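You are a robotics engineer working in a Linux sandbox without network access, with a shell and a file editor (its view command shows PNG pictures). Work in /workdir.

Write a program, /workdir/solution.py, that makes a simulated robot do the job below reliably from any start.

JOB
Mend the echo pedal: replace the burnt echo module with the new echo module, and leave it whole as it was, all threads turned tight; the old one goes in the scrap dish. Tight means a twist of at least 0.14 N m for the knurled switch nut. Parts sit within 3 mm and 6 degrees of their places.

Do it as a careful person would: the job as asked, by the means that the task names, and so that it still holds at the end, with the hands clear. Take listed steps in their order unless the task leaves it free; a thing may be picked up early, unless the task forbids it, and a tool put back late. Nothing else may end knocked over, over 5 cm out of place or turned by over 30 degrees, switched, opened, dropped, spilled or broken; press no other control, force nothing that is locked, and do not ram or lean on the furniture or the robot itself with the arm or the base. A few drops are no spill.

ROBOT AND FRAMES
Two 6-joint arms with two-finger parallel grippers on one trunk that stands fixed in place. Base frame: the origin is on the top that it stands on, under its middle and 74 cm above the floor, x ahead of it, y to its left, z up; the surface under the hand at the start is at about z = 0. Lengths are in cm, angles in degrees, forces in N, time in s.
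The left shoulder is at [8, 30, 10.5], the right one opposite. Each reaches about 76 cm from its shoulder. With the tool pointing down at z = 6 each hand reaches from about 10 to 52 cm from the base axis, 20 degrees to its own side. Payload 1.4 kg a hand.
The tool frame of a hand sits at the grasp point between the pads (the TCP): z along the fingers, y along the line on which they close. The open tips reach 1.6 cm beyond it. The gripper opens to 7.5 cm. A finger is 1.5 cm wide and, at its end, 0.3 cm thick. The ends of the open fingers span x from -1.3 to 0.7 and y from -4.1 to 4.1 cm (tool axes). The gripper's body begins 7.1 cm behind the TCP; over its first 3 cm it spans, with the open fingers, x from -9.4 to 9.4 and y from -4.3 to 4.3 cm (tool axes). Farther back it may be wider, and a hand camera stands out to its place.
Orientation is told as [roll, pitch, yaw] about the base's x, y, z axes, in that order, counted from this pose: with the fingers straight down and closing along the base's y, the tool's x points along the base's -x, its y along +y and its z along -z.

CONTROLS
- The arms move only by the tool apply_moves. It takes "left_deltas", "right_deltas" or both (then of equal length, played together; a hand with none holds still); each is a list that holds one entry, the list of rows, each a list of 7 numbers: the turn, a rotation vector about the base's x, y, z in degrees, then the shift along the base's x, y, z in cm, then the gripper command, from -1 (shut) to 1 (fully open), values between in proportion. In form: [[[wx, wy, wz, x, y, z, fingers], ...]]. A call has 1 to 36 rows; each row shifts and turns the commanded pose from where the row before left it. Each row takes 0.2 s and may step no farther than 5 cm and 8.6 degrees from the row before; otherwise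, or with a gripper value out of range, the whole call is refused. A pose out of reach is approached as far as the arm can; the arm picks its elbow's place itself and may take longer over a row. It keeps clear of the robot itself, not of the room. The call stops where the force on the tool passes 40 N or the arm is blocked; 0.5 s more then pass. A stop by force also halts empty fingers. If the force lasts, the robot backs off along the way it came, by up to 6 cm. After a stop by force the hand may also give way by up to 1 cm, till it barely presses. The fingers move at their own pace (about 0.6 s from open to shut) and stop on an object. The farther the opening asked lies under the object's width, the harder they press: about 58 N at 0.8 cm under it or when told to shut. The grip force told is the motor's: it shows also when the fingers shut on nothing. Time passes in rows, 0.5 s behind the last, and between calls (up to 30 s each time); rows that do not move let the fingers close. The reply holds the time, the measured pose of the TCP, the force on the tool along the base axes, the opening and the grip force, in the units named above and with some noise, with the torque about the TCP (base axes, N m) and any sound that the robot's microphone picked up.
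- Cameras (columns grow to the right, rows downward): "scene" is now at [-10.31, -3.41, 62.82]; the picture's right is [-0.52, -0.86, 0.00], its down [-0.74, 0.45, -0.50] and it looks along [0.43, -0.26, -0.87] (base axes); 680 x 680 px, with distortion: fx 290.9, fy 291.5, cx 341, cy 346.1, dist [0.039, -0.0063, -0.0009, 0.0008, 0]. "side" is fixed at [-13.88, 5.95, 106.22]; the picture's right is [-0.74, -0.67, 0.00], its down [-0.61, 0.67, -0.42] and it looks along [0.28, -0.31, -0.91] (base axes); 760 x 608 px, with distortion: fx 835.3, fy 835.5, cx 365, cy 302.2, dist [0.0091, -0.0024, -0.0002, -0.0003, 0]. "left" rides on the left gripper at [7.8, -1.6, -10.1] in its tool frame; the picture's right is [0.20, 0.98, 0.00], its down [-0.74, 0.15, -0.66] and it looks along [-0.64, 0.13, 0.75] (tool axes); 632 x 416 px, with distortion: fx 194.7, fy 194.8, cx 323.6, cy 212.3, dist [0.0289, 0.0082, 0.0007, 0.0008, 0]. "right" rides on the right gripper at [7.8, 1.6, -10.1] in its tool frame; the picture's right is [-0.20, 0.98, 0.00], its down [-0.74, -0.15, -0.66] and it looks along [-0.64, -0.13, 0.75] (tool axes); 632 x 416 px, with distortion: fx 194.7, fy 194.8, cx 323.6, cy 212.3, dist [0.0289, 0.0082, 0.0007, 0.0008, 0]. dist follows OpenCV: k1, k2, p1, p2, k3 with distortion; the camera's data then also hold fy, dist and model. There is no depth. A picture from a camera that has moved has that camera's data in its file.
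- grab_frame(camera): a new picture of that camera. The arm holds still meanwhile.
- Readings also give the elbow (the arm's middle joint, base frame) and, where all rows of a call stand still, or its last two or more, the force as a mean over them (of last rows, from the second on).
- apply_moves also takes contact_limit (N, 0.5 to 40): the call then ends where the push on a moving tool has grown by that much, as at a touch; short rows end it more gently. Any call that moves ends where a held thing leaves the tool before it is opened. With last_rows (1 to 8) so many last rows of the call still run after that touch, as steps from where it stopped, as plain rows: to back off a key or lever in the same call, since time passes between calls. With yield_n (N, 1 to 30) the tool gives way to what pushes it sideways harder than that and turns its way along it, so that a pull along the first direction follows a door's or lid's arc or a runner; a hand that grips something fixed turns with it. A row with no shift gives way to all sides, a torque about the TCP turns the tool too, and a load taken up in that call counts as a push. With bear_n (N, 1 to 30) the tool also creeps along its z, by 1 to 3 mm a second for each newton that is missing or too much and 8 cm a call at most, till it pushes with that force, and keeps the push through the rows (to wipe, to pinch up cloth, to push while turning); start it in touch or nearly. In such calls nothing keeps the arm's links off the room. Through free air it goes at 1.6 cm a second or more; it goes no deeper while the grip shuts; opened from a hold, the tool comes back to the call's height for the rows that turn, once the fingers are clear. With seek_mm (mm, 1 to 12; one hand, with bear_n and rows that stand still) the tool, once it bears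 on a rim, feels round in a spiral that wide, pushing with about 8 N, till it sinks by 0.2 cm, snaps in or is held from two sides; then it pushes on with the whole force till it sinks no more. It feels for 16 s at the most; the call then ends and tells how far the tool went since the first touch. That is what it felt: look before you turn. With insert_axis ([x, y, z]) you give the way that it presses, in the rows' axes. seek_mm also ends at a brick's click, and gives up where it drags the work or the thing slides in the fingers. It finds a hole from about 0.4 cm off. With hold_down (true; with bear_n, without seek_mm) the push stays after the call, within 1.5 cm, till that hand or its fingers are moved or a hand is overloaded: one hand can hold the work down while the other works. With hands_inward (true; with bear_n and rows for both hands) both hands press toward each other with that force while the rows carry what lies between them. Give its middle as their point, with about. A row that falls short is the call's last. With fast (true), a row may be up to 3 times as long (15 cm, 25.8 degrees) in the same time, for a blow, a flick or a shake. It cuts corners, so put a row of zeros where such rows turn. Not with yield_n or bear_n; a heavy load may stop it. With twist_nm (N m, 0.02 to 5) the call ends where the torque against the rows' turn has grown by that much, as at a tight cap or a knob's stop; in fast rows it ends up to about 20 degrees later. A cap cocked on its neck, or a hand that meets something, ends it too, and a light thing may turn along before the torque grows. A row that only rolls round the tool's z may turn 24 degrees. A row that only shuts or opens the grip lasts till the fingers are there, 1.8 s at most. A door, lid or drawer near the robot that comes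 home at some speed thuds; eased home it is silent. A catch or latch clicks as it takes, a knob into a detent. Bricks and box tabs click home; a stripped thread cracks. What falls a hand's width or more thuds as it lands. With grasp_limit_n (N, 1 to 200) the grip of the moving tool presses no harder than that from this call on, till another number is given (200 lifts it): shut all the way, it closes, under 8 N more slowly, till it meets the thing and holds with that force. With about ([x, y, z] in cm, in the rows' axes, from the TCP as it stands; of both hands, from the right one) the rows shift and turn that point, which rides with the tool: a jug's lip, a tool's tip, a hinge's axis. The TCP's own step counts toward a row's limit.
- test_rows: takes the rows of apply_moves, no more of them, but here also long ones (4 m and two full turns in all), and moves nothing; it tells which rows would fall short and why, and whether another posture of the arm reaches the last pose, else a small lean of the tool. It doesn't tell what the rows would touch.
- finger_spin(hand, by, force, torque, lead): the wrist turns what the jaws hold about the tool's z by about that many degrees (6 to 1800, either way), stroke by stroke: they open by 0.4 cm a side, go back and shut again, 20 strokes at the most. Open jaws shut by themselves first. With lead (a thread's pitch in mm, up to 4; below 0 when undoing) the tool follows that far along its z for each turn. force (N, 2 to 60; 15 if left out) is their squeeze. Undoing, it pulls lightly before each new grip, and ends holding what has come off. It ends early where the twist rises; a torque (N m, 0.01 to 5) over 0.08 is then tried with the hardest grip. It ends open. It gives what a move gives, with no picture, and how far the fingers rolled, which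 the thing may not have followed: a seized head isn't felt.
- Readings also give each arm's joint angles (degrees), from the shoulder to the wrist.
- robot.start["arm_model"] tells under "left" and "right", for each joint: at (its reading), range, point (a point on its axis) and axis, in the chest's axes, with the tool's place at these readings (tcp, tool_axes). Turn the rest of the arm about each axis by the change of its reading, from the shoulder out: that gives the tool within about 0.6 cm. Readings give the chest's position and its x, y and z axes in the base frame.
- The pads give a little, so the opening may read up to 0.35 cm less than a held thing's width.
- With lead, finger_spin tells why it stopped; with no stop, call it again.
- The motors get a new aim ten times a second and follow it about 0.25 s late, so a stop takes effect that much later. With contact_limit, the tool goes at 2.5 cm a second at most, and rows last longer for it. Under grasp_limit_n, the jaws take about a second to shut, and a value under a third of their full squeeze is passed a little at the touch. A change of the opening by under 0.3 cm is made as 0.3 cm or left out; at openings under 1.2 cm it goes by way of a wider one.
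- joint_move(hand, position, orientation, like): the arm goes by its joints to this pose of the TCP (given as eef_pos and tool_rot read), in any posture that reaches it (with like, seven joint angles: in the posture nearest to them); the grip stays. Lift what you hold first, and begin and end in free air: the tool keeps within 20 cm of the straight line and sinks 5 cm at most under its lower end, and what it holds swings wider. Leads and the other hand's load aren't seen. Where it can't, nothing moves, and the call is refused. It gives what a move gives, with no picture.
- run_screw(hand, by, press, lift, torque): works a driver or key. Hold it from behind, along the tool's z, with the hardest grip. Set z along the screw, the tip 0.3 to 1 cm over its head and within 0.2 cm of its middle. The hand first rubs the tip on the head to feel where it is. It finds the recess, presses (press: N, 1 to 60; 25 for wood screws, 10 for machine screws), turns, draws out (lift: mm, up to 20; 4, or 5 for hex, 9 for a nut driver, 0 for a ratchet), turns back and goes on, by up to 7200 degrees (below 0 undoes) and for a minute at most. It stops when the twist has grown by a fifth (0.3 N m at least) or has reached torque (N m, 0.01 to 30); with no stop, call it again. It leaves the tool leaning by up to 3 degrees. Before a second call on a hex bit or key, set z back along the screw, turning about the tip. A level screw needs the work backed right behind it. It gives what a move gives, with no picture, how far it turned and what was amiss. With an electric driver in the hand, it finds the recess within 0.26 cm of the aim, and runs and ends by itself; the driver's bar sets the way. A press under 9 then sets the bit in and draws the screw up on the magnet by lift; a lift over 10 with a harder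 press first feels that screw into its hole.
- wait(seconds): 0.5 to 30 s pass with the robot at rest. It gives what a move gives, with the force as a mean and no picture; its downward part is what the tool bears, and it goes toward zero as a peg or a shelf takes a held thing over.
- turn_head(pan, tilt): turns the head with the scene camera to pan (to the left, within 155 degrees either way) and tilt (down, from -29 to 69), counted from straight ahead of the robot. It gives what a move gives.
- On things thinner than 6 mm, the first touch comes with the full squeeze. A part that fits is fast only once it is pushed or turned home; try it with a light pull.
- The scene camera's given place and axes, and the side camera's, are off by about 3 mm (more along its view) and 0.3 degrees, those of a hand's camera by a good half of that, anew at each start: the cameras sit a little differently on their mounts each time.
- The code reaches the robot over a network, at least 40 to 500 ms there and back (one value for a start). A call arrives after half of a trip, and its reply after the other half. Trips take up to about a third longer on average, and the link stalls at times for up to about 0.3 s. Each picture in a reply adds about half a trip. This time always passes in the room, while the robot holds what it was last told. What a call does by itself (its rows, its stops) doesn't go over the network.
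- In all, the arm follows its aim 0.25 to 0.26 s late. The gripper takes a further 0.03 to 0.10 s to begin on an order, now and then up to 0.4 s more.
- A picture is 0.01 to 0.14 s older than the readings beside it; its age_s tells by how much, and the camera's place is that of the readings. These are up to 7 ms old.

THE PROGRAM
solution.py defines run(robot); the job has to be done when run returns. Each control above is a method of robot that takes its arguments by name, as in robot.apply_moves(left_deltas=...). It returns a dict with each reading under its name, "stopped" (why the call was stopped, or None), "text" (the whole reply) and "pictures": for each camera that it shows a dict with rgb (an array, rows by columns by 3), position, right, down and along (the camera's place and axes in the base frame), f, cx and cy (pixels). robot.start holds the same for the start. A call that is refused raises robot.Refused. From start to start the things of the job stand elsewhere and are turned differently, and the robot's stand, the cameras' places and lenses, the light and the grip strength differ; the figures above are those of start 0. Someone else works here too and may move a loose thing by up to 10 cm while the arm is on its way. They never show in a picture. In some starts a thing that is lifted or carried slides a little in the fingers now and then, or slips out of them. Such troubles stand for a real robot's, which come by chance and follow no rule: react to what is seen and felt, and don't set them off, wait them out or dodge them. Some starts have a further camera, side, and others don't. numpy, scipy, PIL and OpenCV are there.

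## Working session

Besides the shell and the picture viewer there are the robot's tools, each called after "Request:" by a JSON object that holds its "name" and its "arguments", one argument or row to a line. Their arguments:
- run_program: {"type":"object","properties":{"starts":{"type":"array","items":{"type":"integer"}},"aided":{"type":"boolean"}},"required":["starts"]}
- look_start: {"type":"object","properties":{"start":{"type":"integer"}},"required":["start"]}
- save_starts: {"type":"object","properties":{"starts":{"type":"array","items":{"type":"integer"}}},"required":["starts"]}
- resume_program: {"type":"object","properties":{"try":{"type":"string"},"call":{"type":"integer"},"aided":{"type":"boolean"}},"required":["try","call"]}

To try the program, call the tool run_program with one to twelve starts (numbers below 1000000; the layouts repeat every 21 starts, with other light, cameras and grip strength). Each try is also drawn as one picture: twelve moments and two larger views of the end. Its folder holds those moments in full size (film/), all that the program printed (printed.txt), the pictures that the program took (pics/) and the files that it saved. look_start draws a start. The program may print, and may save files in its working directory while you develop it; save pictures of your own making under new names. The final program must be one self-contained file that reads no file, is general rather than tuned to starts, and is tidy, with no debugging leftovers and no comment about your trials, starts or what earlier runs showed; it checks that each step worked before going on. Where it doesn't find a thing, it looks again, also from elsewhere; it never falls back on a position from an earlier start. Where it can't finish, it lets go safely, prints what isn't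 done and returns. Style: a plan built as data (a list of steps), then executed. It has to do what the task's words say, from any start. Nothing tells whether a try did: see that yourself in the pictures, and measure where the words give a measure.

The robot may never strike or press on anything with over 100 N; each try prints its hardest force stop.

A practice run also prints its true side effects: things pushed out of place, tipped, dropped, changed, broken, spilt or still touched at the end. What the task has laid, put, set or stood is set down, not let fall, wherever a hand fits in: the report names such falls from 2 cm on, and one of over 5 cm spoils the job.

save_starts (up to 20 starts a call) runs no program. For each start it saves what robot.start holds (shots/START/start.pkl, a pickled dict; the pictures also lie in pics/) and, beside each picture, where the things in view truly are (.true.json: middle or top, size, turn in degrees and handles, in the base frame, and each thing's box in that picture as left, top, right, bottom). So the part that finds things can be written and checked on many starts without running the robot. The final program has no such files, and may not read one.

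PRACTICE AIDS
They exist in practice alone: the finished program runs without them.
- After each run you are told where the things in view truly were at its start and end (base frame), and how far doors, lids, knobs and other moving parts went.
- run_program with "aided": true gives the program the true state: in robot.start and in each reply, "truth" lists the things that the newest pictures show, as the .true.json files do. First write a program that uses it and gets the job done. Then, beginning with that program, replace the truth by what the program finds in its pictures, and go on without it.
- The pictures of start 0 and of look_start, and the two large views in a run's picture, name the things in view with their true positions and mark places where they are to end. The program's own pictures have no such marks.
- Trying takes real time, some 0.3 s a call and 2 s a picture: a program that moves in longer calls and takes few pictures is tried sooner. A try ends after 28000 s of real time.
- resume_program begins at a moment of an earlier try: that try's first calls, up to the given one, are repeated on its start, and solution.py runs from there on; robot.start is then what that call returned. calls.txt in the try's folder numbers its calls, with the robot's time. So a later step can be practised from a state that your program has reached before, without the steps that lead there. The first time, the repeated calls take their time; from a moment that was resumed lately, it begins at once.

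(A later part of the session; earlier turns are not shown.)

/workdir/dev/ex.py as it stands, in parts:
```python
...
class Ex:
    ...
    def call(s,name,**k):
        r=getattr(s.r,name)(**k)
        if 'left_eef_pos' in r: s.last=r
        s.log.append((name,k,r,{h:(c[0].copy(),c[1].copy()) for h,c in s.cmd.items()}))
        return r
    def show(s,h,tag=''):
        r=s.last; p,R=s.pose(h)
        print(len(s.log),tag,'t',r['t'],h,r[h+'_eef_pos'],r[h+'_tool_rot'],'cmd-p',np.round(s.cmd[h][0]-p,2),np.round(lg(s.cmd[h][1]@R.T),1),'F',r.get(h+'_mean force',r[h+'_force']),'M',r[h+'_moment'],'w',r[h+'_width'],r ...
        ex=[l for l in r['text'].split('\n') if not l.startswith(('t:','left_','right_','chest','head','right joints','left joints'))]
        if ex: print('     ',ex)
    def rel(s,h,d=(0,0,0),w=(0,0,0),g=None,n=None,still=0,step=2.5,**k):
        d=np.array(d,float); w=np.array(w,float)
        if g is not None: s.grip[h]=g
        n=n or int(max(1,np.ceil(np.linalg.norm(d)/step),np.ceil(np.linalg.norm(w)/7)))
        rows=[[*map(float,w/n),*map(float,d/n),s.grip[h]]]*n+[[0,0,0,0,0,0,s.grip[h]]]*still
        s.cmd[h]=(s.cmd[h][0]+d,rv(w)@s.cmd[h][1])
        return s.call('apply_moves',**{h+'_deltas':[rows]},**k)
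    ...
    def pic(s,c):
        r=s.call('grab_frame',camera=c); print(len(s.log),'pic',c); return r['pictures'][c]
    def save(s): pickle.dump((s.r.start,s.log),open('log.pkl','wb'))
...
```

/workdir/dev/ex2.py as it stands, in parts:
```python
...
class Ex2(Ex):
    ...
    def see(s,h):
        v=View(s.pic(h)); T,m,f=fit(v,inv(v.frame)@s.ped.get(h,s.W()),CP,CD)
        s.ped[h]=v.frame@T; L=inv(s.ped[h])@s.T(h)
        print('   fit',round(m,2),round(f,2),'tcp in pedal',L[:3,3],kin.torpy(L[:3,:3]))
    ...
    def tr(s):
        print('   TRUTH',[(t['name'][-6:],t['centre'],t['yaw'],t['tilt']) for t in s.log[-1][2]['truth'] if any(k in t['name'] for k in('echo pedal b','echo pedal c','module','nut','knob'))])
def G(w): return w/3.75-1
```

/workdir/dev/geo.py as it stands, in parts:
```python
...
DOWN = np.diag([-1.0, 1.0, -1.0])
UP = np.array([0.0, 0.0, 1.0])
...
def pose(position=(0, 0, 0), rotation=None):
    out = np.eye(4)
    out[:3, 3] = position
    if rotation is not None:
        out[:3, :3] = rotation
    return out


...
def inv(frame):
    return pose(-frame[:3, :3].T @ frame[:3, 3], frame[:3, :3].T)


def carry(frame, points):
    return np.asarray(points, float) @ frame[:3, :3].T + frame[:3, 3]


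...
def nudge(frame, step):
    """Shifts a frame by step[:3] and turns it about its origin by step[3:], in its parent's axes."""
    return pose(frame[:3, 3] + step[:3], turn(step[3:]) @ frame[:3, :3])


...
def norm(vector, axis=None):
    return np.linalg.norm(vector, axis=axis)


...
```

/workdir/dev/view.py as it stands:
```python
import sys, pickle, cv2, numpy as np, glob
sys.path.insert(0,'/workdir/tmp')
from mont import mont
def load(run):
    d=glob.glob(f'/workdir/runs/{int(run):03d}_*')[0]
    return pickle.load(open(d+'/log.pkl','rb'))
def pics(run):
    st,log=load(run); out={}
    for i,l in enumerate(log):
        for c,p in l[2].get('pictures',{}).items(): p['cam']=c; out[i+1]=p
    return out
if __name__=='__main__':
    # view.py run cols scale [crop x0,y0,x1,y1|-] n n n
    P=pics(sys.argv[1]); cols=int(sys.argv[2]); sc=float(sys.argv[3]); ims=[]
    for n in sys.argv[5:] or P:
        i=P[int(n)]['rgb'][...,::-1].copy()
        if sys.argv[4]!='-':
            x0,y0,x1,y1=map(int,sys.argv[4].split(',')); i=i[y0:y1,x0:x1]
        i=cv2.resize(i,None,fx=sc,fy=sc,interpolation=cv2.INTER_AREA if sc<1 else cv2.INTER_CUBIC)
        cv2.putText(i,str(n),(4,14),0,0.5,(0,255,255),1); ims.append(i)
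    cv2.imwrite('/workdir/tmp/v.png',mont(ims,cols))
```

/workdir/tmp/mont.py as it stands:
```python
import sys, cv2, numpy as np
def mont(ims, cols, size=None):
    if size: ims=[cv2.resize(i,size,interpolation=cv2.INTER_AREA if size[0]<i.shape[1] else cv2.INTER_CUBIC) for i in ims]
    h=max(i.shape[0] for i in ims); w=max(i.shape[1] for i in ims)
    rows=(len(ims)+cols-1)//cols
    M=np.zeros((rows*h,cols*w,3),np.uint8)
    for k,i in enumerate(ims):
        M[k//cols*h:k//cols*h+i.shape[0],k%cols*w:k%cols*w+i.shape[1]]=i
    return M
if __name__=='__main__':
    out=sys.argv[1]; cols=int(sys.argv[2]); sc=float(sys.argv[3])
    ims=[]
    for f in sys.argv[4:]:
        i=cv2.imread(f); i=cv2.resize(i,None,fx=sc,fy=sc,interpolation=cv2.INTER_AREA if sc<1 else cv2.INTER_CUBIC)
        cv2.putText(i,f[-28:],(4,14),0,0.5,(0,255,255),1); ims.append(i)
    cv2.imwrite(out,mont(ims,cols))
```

View /workdir/tmp/v.png

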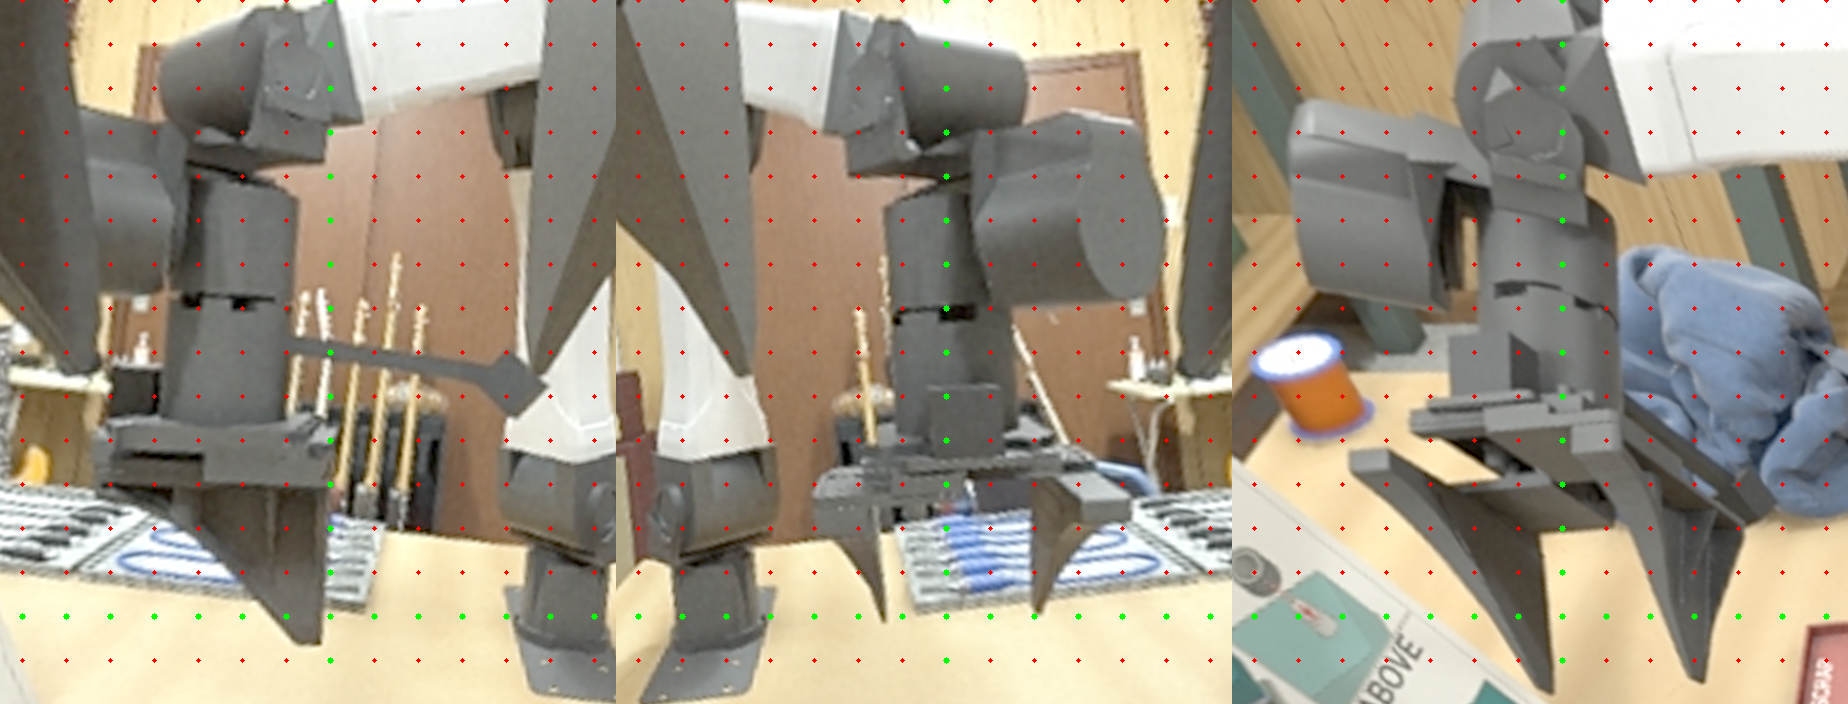

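```bash
cd /workdir; cat > dev/arm.py <<'E'
from geo import *

# ---------------------------------------------------------------- the arms


def unit(vector):
    return vector / np.maximum(np.linalg.norm(vector, axis=-1, keepdims=True), 1e-9)


def dot(a, b):
    return np.sum(a * b, axis=-1)


class Linkage:
    """Closed-form postures of one arm, with the link lengths of the robot's own model."""

    def __init__(self, model, chest):
        used = [0, 1, 3, 4, 5, 6]
        points = carry(chest, np.array(model["point"])[used])
        axes = unit(np.array(model["axis"])[used] @ chest[:3, :3].T)
        tool = chest @ pose(model["tcp"], Rotation.from_matrix(np.array(model["tool_axes"]).T).as_matrix())
        cross = points[5] + axes[5] * dot(points[4] - points[5], axes[5])
        self.base = np.r_[points[0, :2], points[1, 2]]
        self.lead = norm(points[1, :2] - points[0, :2])
        self.upper, self.fore, self.drop = norm(np.diff([*points[1:4], cross], axis=0), 1)
        self.cross = carry(inv(tool), cross)
        at = np.array(model["at"])[used]
        self.zero = np.zeros(6)
        self.zero[1:4] = at[1:4] - self.posture(tool)["q"][1:4]
        self.range = np.array(model["range"])[used]
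        self.range[[0, 4]] -= np.array([np.mean(self.range[0]), 90.0])[:, None]

    def posture(self, tools):
        """Joint angles, joint places and the reach left over (cm) for tool poses of any batch shape."""
        x, z = tools[..., :3, 0], tools[..., :3, 2]
        cross = tools[..., :3, :3] @ self.cross + tools[..., :3, 3]
        out = unit((cross - self.base) * [1, 1, 0])
        side = np.cross(UP, out)
        down = unit(z - side * dot(z, side)[..., None])
        ahead = np.cross(down, side)
        shoulder, wrist = self.base + self.lead * out, cross - self.drop * down
        span = norm(wrist - shoulder, -1)
        a, b = self.upper, self.fore
        lean = np.arctan2(dot(wrist - shoulder, out), (wrist - shoulder)[..., 2])
        lean = lean - np.arccos(np.clip((a * a + span ** 2 - b * b) / (2 * a * span), -1, 1))
        bend = np.arccos(np.clip((span ** 2 - a * a - b * b) / (2 * a * b), -1, 1))
        pitch = np.arctan2(dot(down, out), down[..., 2]) % (2 * np.pi) - lean - bend
        roll = np.arctan2(dot(np.cross(-ahead, x), z), dot(-ahead, x))
        q = np.degrees(np.stack([np.arctan2(out[..., 1], out[..., 0]), lean, bend, pitch,
                                 np.arcsin(np.clip(dot(z, side), -1, 1)), roll], -1)) + self.zero
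        elbow = shoulder + a * (np.sin(lean)[..., None] * out + np.cos(lean)[..., None] * UP)
        return dict(q=q, shoulder=shoulder, elbow=elbow, wrist=wrist, cross=cross, ahead=ahead, side=side,
                    down=down, spare=a + b - span)

    def jacobian(self, tool):
        """Tool step (as for nudge) per degree of each joint."""
        steps = np.array([nudge(tool, e) for e in 0.01 * np.eye(6)])
        return np.linalg.inv((self.posture(steps)["q"] - self.posture(tool)["q"]).T / 0.01)


def chest_of(reading):
    return pose(reading["chest position"], np.array(reading["chest axes"], float).T)


def tool_of(reading, side):
    angles = Rotation.from_euler("xyz", reading[side + "_tool_rot"], degrees=True)
    return pose(reading[side + "_eef_pos"], angles.as_matrix() @ DOWN)
E
cat > tmp/t3.py <<'E'
import sys; sys.path.insert(0,'dev')
from arm import *
from view import *
np.set_printoptions(precision=2,suppress=True,linewidth=200)
st,log=load(4)
K=Linkage(st['arm_model']['right'],chest_of(st)); print(vars(K))
prev=None
for i,(name,k,r,cmd) in enumerate(log):
    if name!='apply_moves' or 'right_deltas' not in k: continue
    q=K.posture(tool_of(r,'right'))['q']; qc=K.posture(pose(*cmd['right']))['q']
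    if prev is None: print(q,r['right_joint angles']); prev=qc
    print(i+1,'dcmd',qc-prev,'err',qc-q); prev=qc
E
python3 tmp/t3.py
```

```text
{'base': array([  6.  , -29.98,  10.49]), 'lead': np.float64(2.000099997500125), 'upper': np.float64(26.402071888395426), 'fore': np.float64(25.214975708891732), 'drop': np.float64(7.399747180696657), 'cross': array([ -4.4 ,   0.  , -16.63]), 'zero': array([  0.  ,  -0.02,  13.78, -13.76,   0.  ,   0.  ]), 'range': array([[-160.5,  160.5],
       [ -88. ,  118. ],
       [   2. ,  175. ],
       [ -88. ,   88. ],
       [ -88. ,   88. ],
       [-118. ,  118. ]])}
[  0.59  -7.13 111.79  76.84   0.31   0.49] [0.6, -7.1, 0.0, 111.8, 76.8, 89.6, 0.5]
1 dcmd [0. 0. 0. 0. 0. 0.] err [ 0.03 -0.68  0.42  0.35  0.    0.03]
2 dcmd [ 44.99  19.17 -19.03  -1.74  -0.31  32.09] err [-0.25  0.21 -0.45  0.18 -0.28 -0.55]
5 dcmd [ 0.    0.63  7.22 -7.85  0.    0.  ] err [-0.27  0.12  0.28 -0.4  -0.36 -0.57]
7 dcmd [-0.19  0.23 -0.28  0.05 -0.   -0.19] err [-0.24  0.2   0.06 -0.32 -0.28 -0.64]
8 dcmd [-0.19  0.23 -0.28  0.05 -0.   -0.19] err [-0.34  0.04 -0.1  -0.37 -0.27 -0.74]
9 dcmd [-0.19  0.23 -0.28  0.05 -0.   -0.19] err [-0.38  0.15 -0.   -0.34 -0.25 -0.88]
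10 dcmd [-0.19  0.23 -0.28  0.05 -0.   -0.19] err [-0.27  0.17  0.02 -0.26 -0.28 -0.77]
11 dcmd [-0.18  0.23 -0.28  0.05 -0.   -0.18] err [-0.26  0.04  0.21 -0.31 -0.28 -0.76]
13 dcmd [ 0.18 -0.23  0.28 -0.05  0.    0.18] err [-0.14 -0.2   0.52 -0.37 -0.28 -0.64]
14 dcmd [ 0.19 -0.23  0.28 -0.05  0.    0.19] err [-0.03 -0.37  0.5  -0.41 -0.3  -0.42]
15 dcmd [ 0.19 -0.23  0.28 -0.05  0.    0.19] err [ 0.01 -0.51  0.6  -0.38 -0.3  -0.29]
16 dcmd [ 0.19 -0.23  0.28 -0.05  0.    0.19] err [ 0.2  -0.49  0.47 -0.34 -0.35 -0.1 ]
17 dcmd [ 0.19 -0.23  0.28 -0.05  0.    0.19] err [ 0.19 -0.47  0.57 -0.39 -0.3  -0.11]
19 dcmd [ 0.18  0.23 -0.28  0.05  0.    0.18] err [ 0.17 -0.32  0.27 -0.45 -0.33 -0.12]
20 dcmd [ 0.18  0.23 -0.28  0.05  0.    0.18] err [ 0.2   0.01  0.01 -0.3  -0.3  -0.1 ]
21 dcmd [ 0.18  0.23 -0.29  0.05  0.    0.18] err [ 0.29  0.1  -0.08 -0.3  -0.3  -0.  ]
22 dcmd [ 0.18  0.23 -0.29  0.05  0.    0.18] err [ 0.21  0.    0.13 -0.27 -0.33  0.01]
23 dcmd [ 0.18  0.23 -0.29  0.06  0.    0.18] err [ 0.25  0.01  0.07 -0.22 -0.33  0.05]
25 dcmd [-0.18 -0.23  0.29 -0.06 -0.   -0.18] err [ 0.18 -0.21  0.34 -0.27 -0.33 -0.12]
26 dcmd [-0.18 -0.23  0.29 -0.05 -0.   -0.18] err [-0.05 -0.39  0.21 -0.24 -0.28 -0.35]
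27 dcmd [-0.18 -0.23  0.29 -0.05 -0.   -0.18] err [-0.22 -0.48  0.37 -0.3  -0.28 -0.52]
28 dcmd [-0.18 -0.23  0.28 -0.05 -0.   -0.18] err [-0.12 -0.57  0.39 -0.32 -0.33 -0.52]
29 dcmd [-0.18 -0.23  0.28 -0.05 -0.   -0.18] err [-0.18 -0.4   0.2  -0.21 -0.27 -0.58]
31 dcmd [ 0.   -0.05 -0.29  0.33  0.    0.  ] err [-0.23 -0.45  0.03 -0.14 -0.25 -0.63]
32 dcmd [ 0.   -0.05 -0.29  0.33  0.    0.  ] err [-0.12 -0.5   0.14 -0.14 -0.33 -0.52]
33 dcmd [ 0.   -0.04 -0.29  0.33  0.    0.  ] err [-0.14 -0.45 -0.06 -0.04 -0.25 -0.64]
34 dcmd [ 0.   -0.04 -0.29  0.33  0.    0.  ] err [-0.13 -0.39  0.04 -0.07 -0.27 -0.63]
35 dcmd [ 0.   -0.04 -0.29  0.33  0.    0.  ] err [-0.11 -0.51  0.12 -0.17 -0.25 -0.6 ]
37 dcmd [ 0.    0.04  0.29 -0.33  0.    0.  ] err [-0.15 -0.42  0.33 -0.33 -0.27 -0.55]
38 dcmd [ 0.    0.04  0.29 -0.33  0.    0.  ] err [-0.15 -0.41  0.35 -0.35 -0.27 -0.55]
39 dcmd [ 0.    0.04  0.29 -0.33  0.    0.  ] err [-0.24 -0.29  0.27 -0.39 -0.27 -0.54]
40 dcmd [ 0.    0.05  0.29 -0.33  0.    0.  ] err [-0.21 -0.32  0.41 -0.37 -0.3  -0.51]
41 dcmd [ 0.    0.05  0.29 -0.33  0.    0.  ] err [-0.18 -0.28  0.39 -0.44 -0.22 -0.58]
43 dcmd [0. 0. 0. 0. 0. 0.] err [-0.05 -0.24  0.02 -0.06 -0.3  -0.15]
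45 dcmd [0. 0. 0. 0. 0. 0.] err [-0.15 -0.19 -0.01 -0.02 -0.02 -0.15]
47 dcmd [0. 0. 0. 0. 0. 0.] err [-0.07 -0.18 -0.03 -0.09 -0.08 -0.17]
49 dcmd [0. 0. 0. 0. 0. 0.] err [-0.06 -0.17 -0.03 -0.11 -0.08 -0.16]
51 dcmd [  5.33   1.53  -3.03   1.5   -0.   -36.67] err [ 0.22  0.07 -0.3   0.22 -0.1  -0.18]
53 dcmd [  5.72  -3.29   4.01  -0.72  -0.   -42.28] err [ 0.35 -0.27  0.07 -0.16 -0.21 -0.45]
56 dcmd [ -1.15 -15.64   9.49   6.15   0.    11.85] err [ 0.19 -0.08  0.04  0.21 -0.11  0.59]
```

```bash
cd /workdir; cat > solution.py <<'E'
import sys; sys.path.insert(0,'/workdir/dev')
from ex2 import *
def run(robot):
    e=Ex2(robot); h='right'; w='left'
    try:
        e.rel(h,(-6,0,0)); e.rel(w,(-12,0,2))
        e.at(h,tool(3,0,10,180,-20),g=G(2.5),it=0); e.see(h)
        e.show(h); e.rel(h,still=5); e.show(h,'still'); e.call('wait',seconds=3); e.show(h,'wait')
        e.rel(h,g=G(2.9)); e.show(h,'grip'); e.rel(h,g=G(2.5)); e.show(h,'grip'); e.rel(h,g=G(2.9)); e.show(h,'grip')
        e.at(h,tool(3.3,0,6,180,-42),it=1); e.see(h)
        e.at(h,tool(3.3,0,5.3,180,-42),it=2)
        for i in range(5):
            e.rel(h,(0,0,-0.5),still=2); e.show(h,'press')
        e.see(h); e.tr()
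        e.at(w,tool(-8,0,11,0,-20),g=G(3.5),it=0); e.see(w)
        e.at(w,tool(-6.4,0,7.5,0,-20),it=1); e.see(w); e.pic('side')
        e.at(w,tool(-6.5,0,5.5,0,-20)); e.see(w)
        e.rel(w,g=-1,still=3); e.show(w); e.see(w)
        for i in range(10):
            e.rel(w,(0,0,0.4),still=2); e.show(w,'pull')
            if i%2: e.see(w); e.show(h); e.tr()
        e.pic('side')
    finally: e.save()
E
cat > dev/pr.sh <<'E'
#!/bin/bash
# pr.sh run [grep]
f=$(ls -d /workdir/runs/$(printf %03d $1)_*)/printed.txt
grep -v ' pic ' $f | sed -e 's/ q \[[^]]*\]//' -e 's/  */ /g' | cut -c1-${2:-220}
E
chmod +x dev/pr.sh
```

```text
(no output)
```

Request:
{"name": "run_program", "arguments": {
  "starts": [8],
  "aided": true
}}

```text
start 8: the program ran to its end; ended at 64 s after 51 calls; force stops 2, the hardest at 101 N; side effects: ep knob0 is still touched; picture: runs/007_start8/film.png
truly, at the start (base frame, cm): echo pedal base middle [24.3, -7.7, 2.7], turned -77.0 degrees; echo pedal cover middle [24.3, -7.6, 2.2], turned -77.0 degrees; new echo module middle [14.2, 10.8, 1.3], turned -95.0 degrees; knurled switch nut middle [25.8, -13.8, 4.1], turned -77.0 degrees; pedal knob middle [22.9, -1.6, 4.6], turned -77.0 degrees; pedal knob middle [23.6, -4.7, 4.6], turned -77.0 degrees; pedal knob middle [24.4, -7.8, 4.6], turned -77.0 degrees; scrap dish top [22.5, -40.2, 0.4], turned -106.0 degrees; patch lead middle [34.7, 33.7, 0.7]; power plug middle [46.7, 31.6, 0.9], turned -90.0 degrees; power plug middle [46.7, 35.6, 0.9], turned -90.0 degrees; power plug middle [46.7, 38.8, 0.9], turned -90.0 degrees; patch lead middle [34.7, 40.9, 0.7]; patch plug middle [24.8, 31.6, 1.1], turned -90.0 degrees; patch lead tray middle [31.2, 40.8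, 0.5], turned -90.0 degrees; power plug middle [46.7, 42.8, 0.9], turned -90.0 degrees
truly, at the end (base frame, cm): echo pedal base middle [24.7, -7.6, 2.7], turned -79.0 degrees; echo pedal cover middle [24.7, -7.6, 2.2], turned -79.0 degrees; new echo module middle [14.2, 10.8, 1.3], turned -95.0 degrees; knurled switch nut middle [25.9, -13.8, 4.1], turned -79.0 degrees; pedal knob middle [23.5, -1.5, 5.1], turned -78.0 degrees; pedal knob middle [24.1, -4.7, 4.6], turned -79.0 degrees; pedal knob middle [24.7, -7.8, 4.6], turned -79.0 degrees; scrap dish top [22.5, -40.2, 0.4], turned -106.0 degrees; spares dish middle [14.6, 10.7, 0.7], turned -95.0 degrees; echo pedal leaflet middle [43.1, -11.3, 13.3], turned -87.0 degrees; scrap dish middle [22.5, -40.2, 0.7], turned -106.0 degrees; patch plug middle [24.8, 31.6, 1.1], turned -90.0 degrees; patch lead middle [34.7, 33.7, 0.7]; patch plug middle [24.8, 35.6, 1.1], turned -90.0 degrees; patch plug middle [24.8, 38.8, 1.1], turned -90.0 degrees; patch lead tray middle [31.2, 40.8, 0.5], turned -90.0 degrees
dule', [14.2, 10.8, 1.3], -95.0, 0), ('ch nut', [26.0, -13.8, 4.2], -78.0, 2), ('l knob', [23.5, -1.6, 4.6], -78.0, 2), ('l knob', [24.2, -4.7, 4.6], -78.0, 2), ('l knob', [24.8, -7.9, 4.6], -78.0, 2)]
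45 pull t 58.5 left [22.53, -3.04, 6.13] [-4.4, -31.5, -76.7] cmd-p [  0.81  -3.04 -15.05] [ 3.9  0.9 -0.9] F [-3.23, 3.98, 2.1] M [0.0, -0.06, -0.04] w 1.59 54.0 q [59.2, 6.4, 115.2, 29.3, 76.7, -15.2] 
      ['heard: pop', 'stops so far: 2, the hardest at 101 N']
46 pull t 59.9 left [22.55, -3.03, 6.17] [-4.5, -31.1, -76.5] cmd-p [  0.79  -3.05 -14.69] [ 3.5  0.7 -1. ] F [-2.92, 3.35, -0.33] M [-0.05, 0.0, -0.02] w 1.59 53.2 q [59.2, 6.7, 114.6, 30.0, 76.8, -15.1] 
      ['stops so far: 2, the hardest at 101 N']
47 pic left
   fit 0.36 0.63 tcp in pedal [-3.22  0.01  5.67] [ -4.56 -25.36   0.16]
47  t 59.9 right [25.6, -9.36, 5.33] [-0.7, -48.6, 104.9] cmd-p [-0.46 -1.43 -3.34] [-6.5 -0.6  0.3] F [-0.1, -0.16, 0.38] M [0.05, -0.04, -0.02] w 2.92 0.1 q [27.5, -5.3, 132.5, 37.9, 43.2, -70.6] 
      ['stops so far: 2, the hardest at 101 N']
   TRUTH [('l base', [24.7, -7.7, 2.7], -78.0, 0), (' cover', [24.7, -7.7, 2.2], -78.0, 0), ('module', [14.2, 10.8, 1.3], -95.0, 0), ('ch nut', [25.9, -13.9, 4.1], -78.0, 0), ('l knob', [23.4, -1.6, 4.7], -78.0, 3), ('l knob', [24.0, -4.7, 4.6], -78.0, 0), ('l knob', [24.7, -7.9, 4.6], -78.0, 0)]
48 pull t 61.8 left [22.58, -3.01, 6.31] [-4.5, -30.9, -76.5] cmd-p [  0.76  -3.07 -14.43] [ 3.3  0.6 -1. ] F [-2.73, 2.96, -1.31] M [-0.1, -0.03, -0.01] w 1.59 54.1 q [59.2, 6.7, 114.1, 30.6, 76.9, -15.1] 
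      ['stops so far: 2, the hardest at 101 N']
49 pull t 63.2 left [22.6, -3.03, 6.63] [-4.5, -30.6, -76.4] cmd-p [  0.74  -3.05 -14.35] [ 3.   0.6 -1.1] F [-2.67, 1.63, -1.59] M [-0.11, -0.06, 0.01] w 1.59 53.9 q [59.2, 6.7, 113.4, 31.6, 77.0, -15.1] 
      ['stops so far: 2, the hardest at 101 N']
50 pic left
   fit 0.37 0.59 tcp in pedal [-3.28  0.03  6.09] [ -4.39 -25.65   0.63]
50  t 63.2 right [25.6, -9.36, 5.33] [-0.7, -48.6, 104.9] cmd-p [-0.46 -1.43 -3.34] [-6.5 -0.6  0.3] F [0.07, -0.05, 0.06] M [0.04, 0.0, 0.04] w 2.92 0.0 q [27.5, -5.3, 132.5, 37.9, 43.2, -70.6] 
      ['stops so far: 2, the hardest at 101 N']
   TRUTH [('l base', [24.7, -7.6, 2.7], -79.0, 0), (' cover', [24.7, -7.6, 2.2], -79.0, 0), ('module', [14.2, 10.8, 1.3], -95.0, 0), ('ch nut', [25.9, -13.8, 4.1], -79.0, 0), ('l knob', [23.5, -1.5, 5.1], -78.0, 3), ('l knob', [24.1, -4.7, 4.6], -79.0, 0), ('l knob', [24.7, -7.8, 4.6], -79.0, 0)]
51 pic side
```

```bash
cd /workdir; dev/pr.sh 7 | head -52
```

```text
3 to t 7.0 right [25.0, -10.78, 10.01] [0.3, -19.6, 102.5] cmd-p [-0.03 0.16 -0.01] [ 0.5 -0.2 0.4] F [-4.2, -2.2, -2.4] M [-0.02, -0.02, -0.13] w 2.53 0.1 
 fit 0.13 0.91 tcp in pedal [ 2.92 -0.39 10.15] [ -0.96 -20.11 178.07]
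4 t 7.0 right [25.0, -10.78, 10.01] [0.3, -19.6, 102.5] cmd-p [-0.03 0.16 -0.01] [ 0.5 -0.2 0.4] F [-4.2, -2.2, -2.4] M [-0.02, -0.02, -0.13] w 2.53 0.1 
5 still t 9.5 right [25.0, -10.77, 10.01] [0.3, -19.6, 102.5] cmd-p [-0.03 0.15 -0.01] [ 0.5 -0.2 0.4] F [-1.1, -1.3, -0.75] M [-0.01, 0.01, -0.02] w 2.53 0.0 
6 wait t 13.3 right [25.0, -10.76, 10.02] [0.3, -19.6, 102.5] cmd-p [-0.03 0.14 -0.02] [ 0.5 -0.2 0.4] F [-1.09, -1.14, -0.52] M [-0.02, -0.02, -0.03] w 2.53 0.1 
7 grip t 14.3 right [25.07, -10.64, 10.05] [0.0, -19.8, 102.7] cmd-p [-0.1 0.02 -0.05] [0.2 0. 0.3] F [1.08, 0.84, 0.57] M [-0.09, -0.01, -0.08] w 2.92 0.1 
8 grip t 15.5 right [25.03, -10.6, 10.05] [0.0, -19.8, 102.8] cmd-p [-0.06 -0.02 -0.05] [0.2 0. 0.2] F [-1.09, -1.61, -0.54] M [-0.01, 0.0, -0.05] w 2.53 0.1 
9 grip t 17.1 right [25.04, -10.6, 10.05] [0.0, -19.7, 102.8] cmd-p [-0.07 -0.02 -0.05] [0.3 0.1 0.2] F [-1.0, -1.28, -0.7] M [-0.02, -0.03, 0.0] w 2.92 0.0 
11 to t 19.7 right [25.39, -11.05, 5.82] [1.7, -41.2, 103.8] cmd-p [-0.07 -0.04 -0.2 ] [ 0.5 0.1 -0. ] F [5.3, 0.2, 2.3] M [-0.03, 0.02, 0.04] w 2.92 0.1 
 fit 0.18 0.8 tcp in pedal [ 3.46 -0.05 6.18] [ 0.78 -41.38 179.97]
15 to t 23.3 right [25.58, -10.69, 5.22] [0.0, -42.4, 104.4] cmd-p [-0.44 -0.1 -0.73] [-0.3 0.6 0.2] F [2.4, -0.2, 4.5] M [-0.06, 0.11, 0.02] w 2.92 0.1 
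16 press t 24.7 right [25.58, -10.59, 5.19] [0.0, -42.8, 104.4] cmd-p [-0.44 -0.2 -1.2 ] [-0.7 0.5 0.2] F [1.49, -1.34, 8.47] M [-0.18, 0.09, 0.04] w 2.92 0.2 
17 press t 26.1 right [25.6, -10.41, 5.16] [-0.1, -43.8, 104.2] cmd-p [-0.46 -0.38 -1.67] [-1.7 0.3 0.5] F [2.4, -2.99, 11.32] M [-0.14, 0.17, 0.04] w 2.94 0.5 
18 press t 27.5 right [25.63, -10.24, 5.13] [-0.3, -44.7, 104.3] cmd-p [-0.49 -0.55 -2.14] [-2.6 0.2 0.6] F [0.58, -4.28, 13.31] M [-0.11, 0.22, 0.06] w 2.94 0.2 
19 press t 28.9 right [25.83, -9.52, 5.04] [-1.6, -46.9, 105.6] cmd-p [-0.69 -1.27 -2.55] [-5. 0.5 0.2] F [-1.31, -3.0, 13.67] M [-0.08, 0.24, 0.07] w 2.94 0.4 
20 press t 30.4 right [25.83, -9.49, 5.01] [-1.6, -47.0, 105.6] cmd-p [-0.69 -1.3 -3.02] [-5.1 0.5 0.2] F [0.18, -5.81, 19.14] M [-0.13, 0.25, 0.17] w 2.94 1.1 
 fit 0.17 0.78 tcp in pedal [2.11 0.71 5.53] [ -2.45 -47.56 -178.34]
 TRUTH [('l base', [24.3, -7.6, 2.7], -77.0, 0), (' cover', [24.3, -7.6, 2.1], -77.0, 0), ('module', [14.2, 10.8, 1.3], -95.0, 0), ('ch nut', [25.8, -13.8, 4.1], -77.0, 0), ('l knob', [22.9, -1.6, 4.6], -77.0, 0), ('l kn
22 to t 34.1 left [22.58, 0.5, 11.04] [0.3, -19.7, -76.7] cmd-p [-0.08 -0.31 -0.04] [-0.4 0.2 -0.4] F [-1.5, 4.4, -1.0] M [0.07, 0.02, 0.02] w 3.5 0.0 
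 fit 0.26 0.7 tcp in pedal [-9.83 0.86 14.75] [ 0.22 -14.25 -0.55]
25 to t 37.4 left [22.65, -2.03, 6.68] [0.7, -23.6, -75.9] cmd-p [ 0.13 -3.04 -4.96] [-2.7 0.2 -0.7] F [-0.6, 13.7, 31.7] M [0.25, 0.58, -0.38] w 3.5 0.1 
 fit 0.35 0.6 tcp in pedal [-6.56 -0.26 9.97] [ 4.66 -14.42 0.79]
32 to t 44.2 left [22.92, -2.78, 5.9] [-3.5, -32.0, -76.2] cmd-p [ 0.42 -3.3 -17.62] [ 4.2 1.8 -1.8] F [-3.7, 5.9, 21.2] M [0.52, -0.13, 0.17] w 3.5 0.3 
 ['stops so far: 2, the hardest at 101 N']
 fit 0.59 0.44 tcp in pedal [-4.69 0.92 7.25] [ -9.97 -26.22 -4.05]
34 t 46.6 left [22.53, -2.97, 5.92] [-4.2, -32.4, -76.2] cmd-p [ 0.81 -3.11 -17.64] [ 4.7 1.2 -1.5] F [-5.0, 7.38, 19.81] M [0.48, -0.21, 0.17] w 1.59 54.2 
 ['stops so far: 2, the hardest at 101 N']
 fit 0.7 0.4 tcp in pedal [-4.26 0.11 6.94] [ -9.34 -23.68 -1.96]
36 pull t 48.5 left [22.53, -2.99, 5.95] [-4.2, -32.5, -76.2] cmd-p [ 0.81 -3.09 -17.27] [ 4.8 1.3 -1.5] F [-5.61, 8.17, 15.85] M [0.42, -0.23, 0.1] w 1.59 54.1 
 ['stops so far: 2, the hardest at 101 N']
37 pull t 49.9 left [22.55, -3.0, 5.97] [-4.2, -32.3, -76.3] cmd-p [ 0.79 -3.08 -16.89] [ 4.6 1.2 -1.4] F [-5.72, 8.29, 13.51] M [0.25, -0.12, 0.05] w 1.59 53.7 
 ['stops so far: 2, the hardest at 101 N']
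 fit 0.46 0.53 tcp in pedal [-3.1 0.01 5.57] [ -3.62 -25.86 -0.15]
38 t 49.9 right [25.6, -9.35, 5.35] [-0.8, -48.6, 104.9] cmd-p [-0.46 -1.44 -3.36] [-6.5 -0.5 0.3] F [-0.08, 0.01, 0.04] M [0.08, 0.02, 0.02] w 2.92 0.1 
 ['stops so far: 2, the hardest at 101 N']
 TRUTH [('l base', [24.6, -7.6, 2.7], -78.0, 1), (' cover', [24.6, -7.6, 2.2], -78.0, 1), ('module', [14.2, 10.8, 1.3], -95.0, 0), ('ch nut', [25.9, -13.8, 4.2], -78.0, 1), ('l knob', [23.5, -1.6, 4.6], -78.0, 2), ('l kn
39 pull t 51.8 left [22.57, -2.98, 6.0] [-4.1, -32.3, -76.6] cmd-p [ 0.77 -3.1 -16.52] [ 4.6 1.3 -1.1] F [-5.71, 6.62, 10.7] M [0.26, -0.18, 0.08] w 1.59 53.9 
 ['stops so far: 2, the hardest at 101 N']
40 pull t 53.2 left [22.59, -3.0, 6.03] [-4.1, -32.1, -76.7] cmd-p [ 0.75 -3.08 -16.15] [ 4.4 1.2 -1. ] F [-5.04, 6.38, 9.53] M [0.13, -0.19, -0.01] w 1.59 54.2 
 ['stops so far: 2, the hardest at 101 N']
 fit 0.39 0.57 tcp in pedal [-3.19 -0.03 5.64] [ -2.58 -25.6 -0.57]
41 t 53.2 right [25.6, -9.35, 5.34] [-0.7, -48.6, 104.9] cmd-p [-0.46 -1.44 -3.35] [-6.5 -0.6 0.3] F [0.16, -0.28, 0.08] M [0.06, 0.02, 0.03] w 2.92 0.0 
 ['stops so far: 2, the hardest at 101 N']
 TRUTH [('l base', [24.7, -7.7, 2.7], -78.0, 1), (' cover', [24.7, -7.7, 2.2], -78.0, 1), ('module', [14.2, 10.8, 1.3], -95.0, 0), ('ch nut', [26.0, -13.8, 4.2], -78.0, 1), ('l knob', [23.5, -1.6, 4.6], -78.0, 2), ('l kn
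42 pull t 55.1 left [22.61, -2.99, 6.07] [-4.1, -31.8, -76.8] cmd-p [ 0.73 -3.09 -15.79] [ 4.1 1.2 -0.9] F [-4.67, 6.0, 6.1] M [0.01, -0.14, -0.08] w 1.59 54.1 
 ['stops so far: 2, the hardest at 101 N']
43 pull t 56.6 left [22.62, -3.01, 6.1] [-4.1, -31.6, -76.8] cmd-p [ 0.72 -3.07 -15.42] [ 3.9 1.1 -0.9] F [-4.04, 5.09, 4.12] M [-0.02, -0.14, -0.07] w 1.59 53.7 
 ['stops so far: 2, the hardest at 101 N']
 fit 0.48 0.52 tcp in pedal [-3.22 -0.02 5.62] [ -2.49 -25.19 -0.85]
44 t 56.6 right [25.6, -9.35, 5.34] [-0.7, -48.6, 104.9] cmd-p [-0.46 -1.44 -3.35] [-6.5 -0.6 0.3] F [0.11, 0.12, 0.54] M [0.08, 0.01, 0.01] w 2.92 0.1 
 ['stops so far: 2, the hardest at 101 N']
 TRUTH [('l base', [24.7, -7.7, 2.7], -78.0, 2), (' cover', [24.7, -7.7, 2.2], -78.0, 2), ('module', [14.2, 10.8, 1.3], -95.0, 0), ('ch nut', [26.0, -13.8, 4.2], -78.0, 2), ('l knob', [23.5, -1.6, 4.6], -78.0, 2), ('l kn
```

```bash
cd /workdir; cat > tmp/t4.py <<'E'
import sys; sys.path.insert(0,'dev')
from arm import *
from view import *
np.set_printoptions(precision=2,suppress=True,linewidth=200)
for run,h,rng in((7,'right',range(5,21)),(5,'right',range(14,29))):
  st,log=load(run)
  K=Linkage(st['arm_model'][h],chest_of(st))
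  for i,(name,k,r,cmd) in enumerate(log):
    if i+1 not in rng or name!='apply_moves': continue
    T=tool_of(r,h); q=K.posture(T)['q']; qc=K.posture(pose(*cmd[h]))['q']
    Jm=K.jacobian(T); F=np.array(r.get(h+'_mean force',r[h+'_force'])); M=np.array(r[h+'_moment'])
    tau=-(Jm[:3].T@F*0.01*180/np.pi+Jm[3:].T@M)
    print(i+1,'err',qc-q,'tau',tau)
E
python3 tmp/t4.py; python3 dev/view.py 7 3 1 - 21 23 27 28 35 50 
```

```text
5 err [ 0.13 -0.19  0.24 -0.42  0.25 -0.24] tau [ 0.06 -0.21 -0.67 -0.44  0.05 -0.08]
7 err [ 0.05 -0.18  0.29 -0.15  0.22 -0.23] tau [ 0.13  0.1   0.47  0.29  0.1  -0.02]
8 err [-0.07 -0.17  0.29 -0.14  0.22 -0.25] tau [ 0.15 -0.15 -0.66 -0.48  0.09 -0.11]
9 err [-0.12 -0.23  0.35 -0.18  0.31 -0.28] tau [ 0.05 -0.17 -0.61 -0.4   0.08 -0.05]
10 err [-0.07  0.05  0.76 -0.81  0.34 -0.13] tau [ 0.1   0.31  0.55  0.11 -0.02 -0.09]
11 err [-0.3  -0.1   0.75 -0.67  0.52 -0.25] tau [0.92 0.74 2.05 1.11 0.26 0.24]
13 err [ 0.15 -0.04  0.84 -1.01  0.29  0.24] tau [0.3  0.48 0.78 0.2  0.07 0.03]
14 err [ 0.2  -0.05  1.45 -1.63  0.49 -0.03] tau [0.65 1.12 1.64 0.44 0.1  0.05]
15 err [ 0.28  0.27  1.44 -1.09 -0.04  0.05] tau [ 0.48  1.08  1.73  0.49 -0.11  0.03]
16 err [ 0.32  0.67  2.1  -2.01 -0.42 -0.02] tau [ 0.51  1.94  2.34  0.29 -0.24 -0.01]
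17 err [ 0.54  1.21  2.39 -2.32 -1.34 -0.36] tau [ 1.02  2.59  3.08  0.36 -0.28 -0.04]
18 err [ 0.73  1.7   2.79 -2.8  -2.2  -0.42] tau [ 0.89  2.94  2.9  -0.07 -0.52 -0.14]
19 err [ 0.66  1.77  2.79 -1.33 -4.15 -0.68] tau [ 0.26  3.04  2.69 -0.22 -0.98 -0.21]
20 err [ 0.66  2.33  3.44 -2.49 -4.25 -0.72] tau [ 1.02  4.38  4.15 -0.01 -0.98 -0.12]
14 err [ 0.06  0.17  0.02 -0.17  0.03  0.09] tau [ 0.19 -0.38 -0.95 -0.52  0.03 -0.08]
16 err [-0.    0.31 -0.11 -0.19 -0.11  0.03] tau [-0.04  0.03  0.08  0.08  0.06  0.01]
18 err [-0.03  0.09 -0.52  0.3  -0.1  -0.  ] tau [ 0.06 -0.99 -1.22 -0.26 -0.07 -0.07]
19 err [-0.01 -0.05 -0.98  0.75 -0.09  0.02] tau [-0.   -1.54 -1.99 -0.52 -0.12 -0.07]
21 err [ 0.02 -0.15 -1.06  1.08 -0.1   0.05] tau [ 0.14 -1.6  -2.11 -0.57 -0.08 -0.12]
22 err [ 0.02 -0.31 -1.2   1.15 -0.16  0.05] tau [ 0.08 -1.63 -1.76 -0.24 -0.08 -0.06]
24 err [ 0.03 -0.36 -1.38  1.25 -0.14  0.06] tau [ 0.08 -1.7  -1.72 -0.09 -0.11 -0.05]
25 err [ 0.01 -0.54 -1.21  1.25 -0.14  0.04] tau [ 0.05 -1.71 -2.23 -0.57 -0.15 -0.12]
27 err [-0.04 -0.71 -1.27  1.21 -0.12 -0.02] tau [-0.05 -1.89 -1.78  0.01 -0.18  0.01]
28 err [-0.01 -0.78 -1.28  1.21 -0.18  0.12] tau [ 0.07 -1.64 -1.34  0.23 -0.08  0.04]Traceback (most recent call last):
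  File "/workdir/dev/view.py", line 16, in <module>
    i=P[int(n)]['rgb'][...,::-1].copy()
      ~^^^^^^^^
KeyError: 28
```

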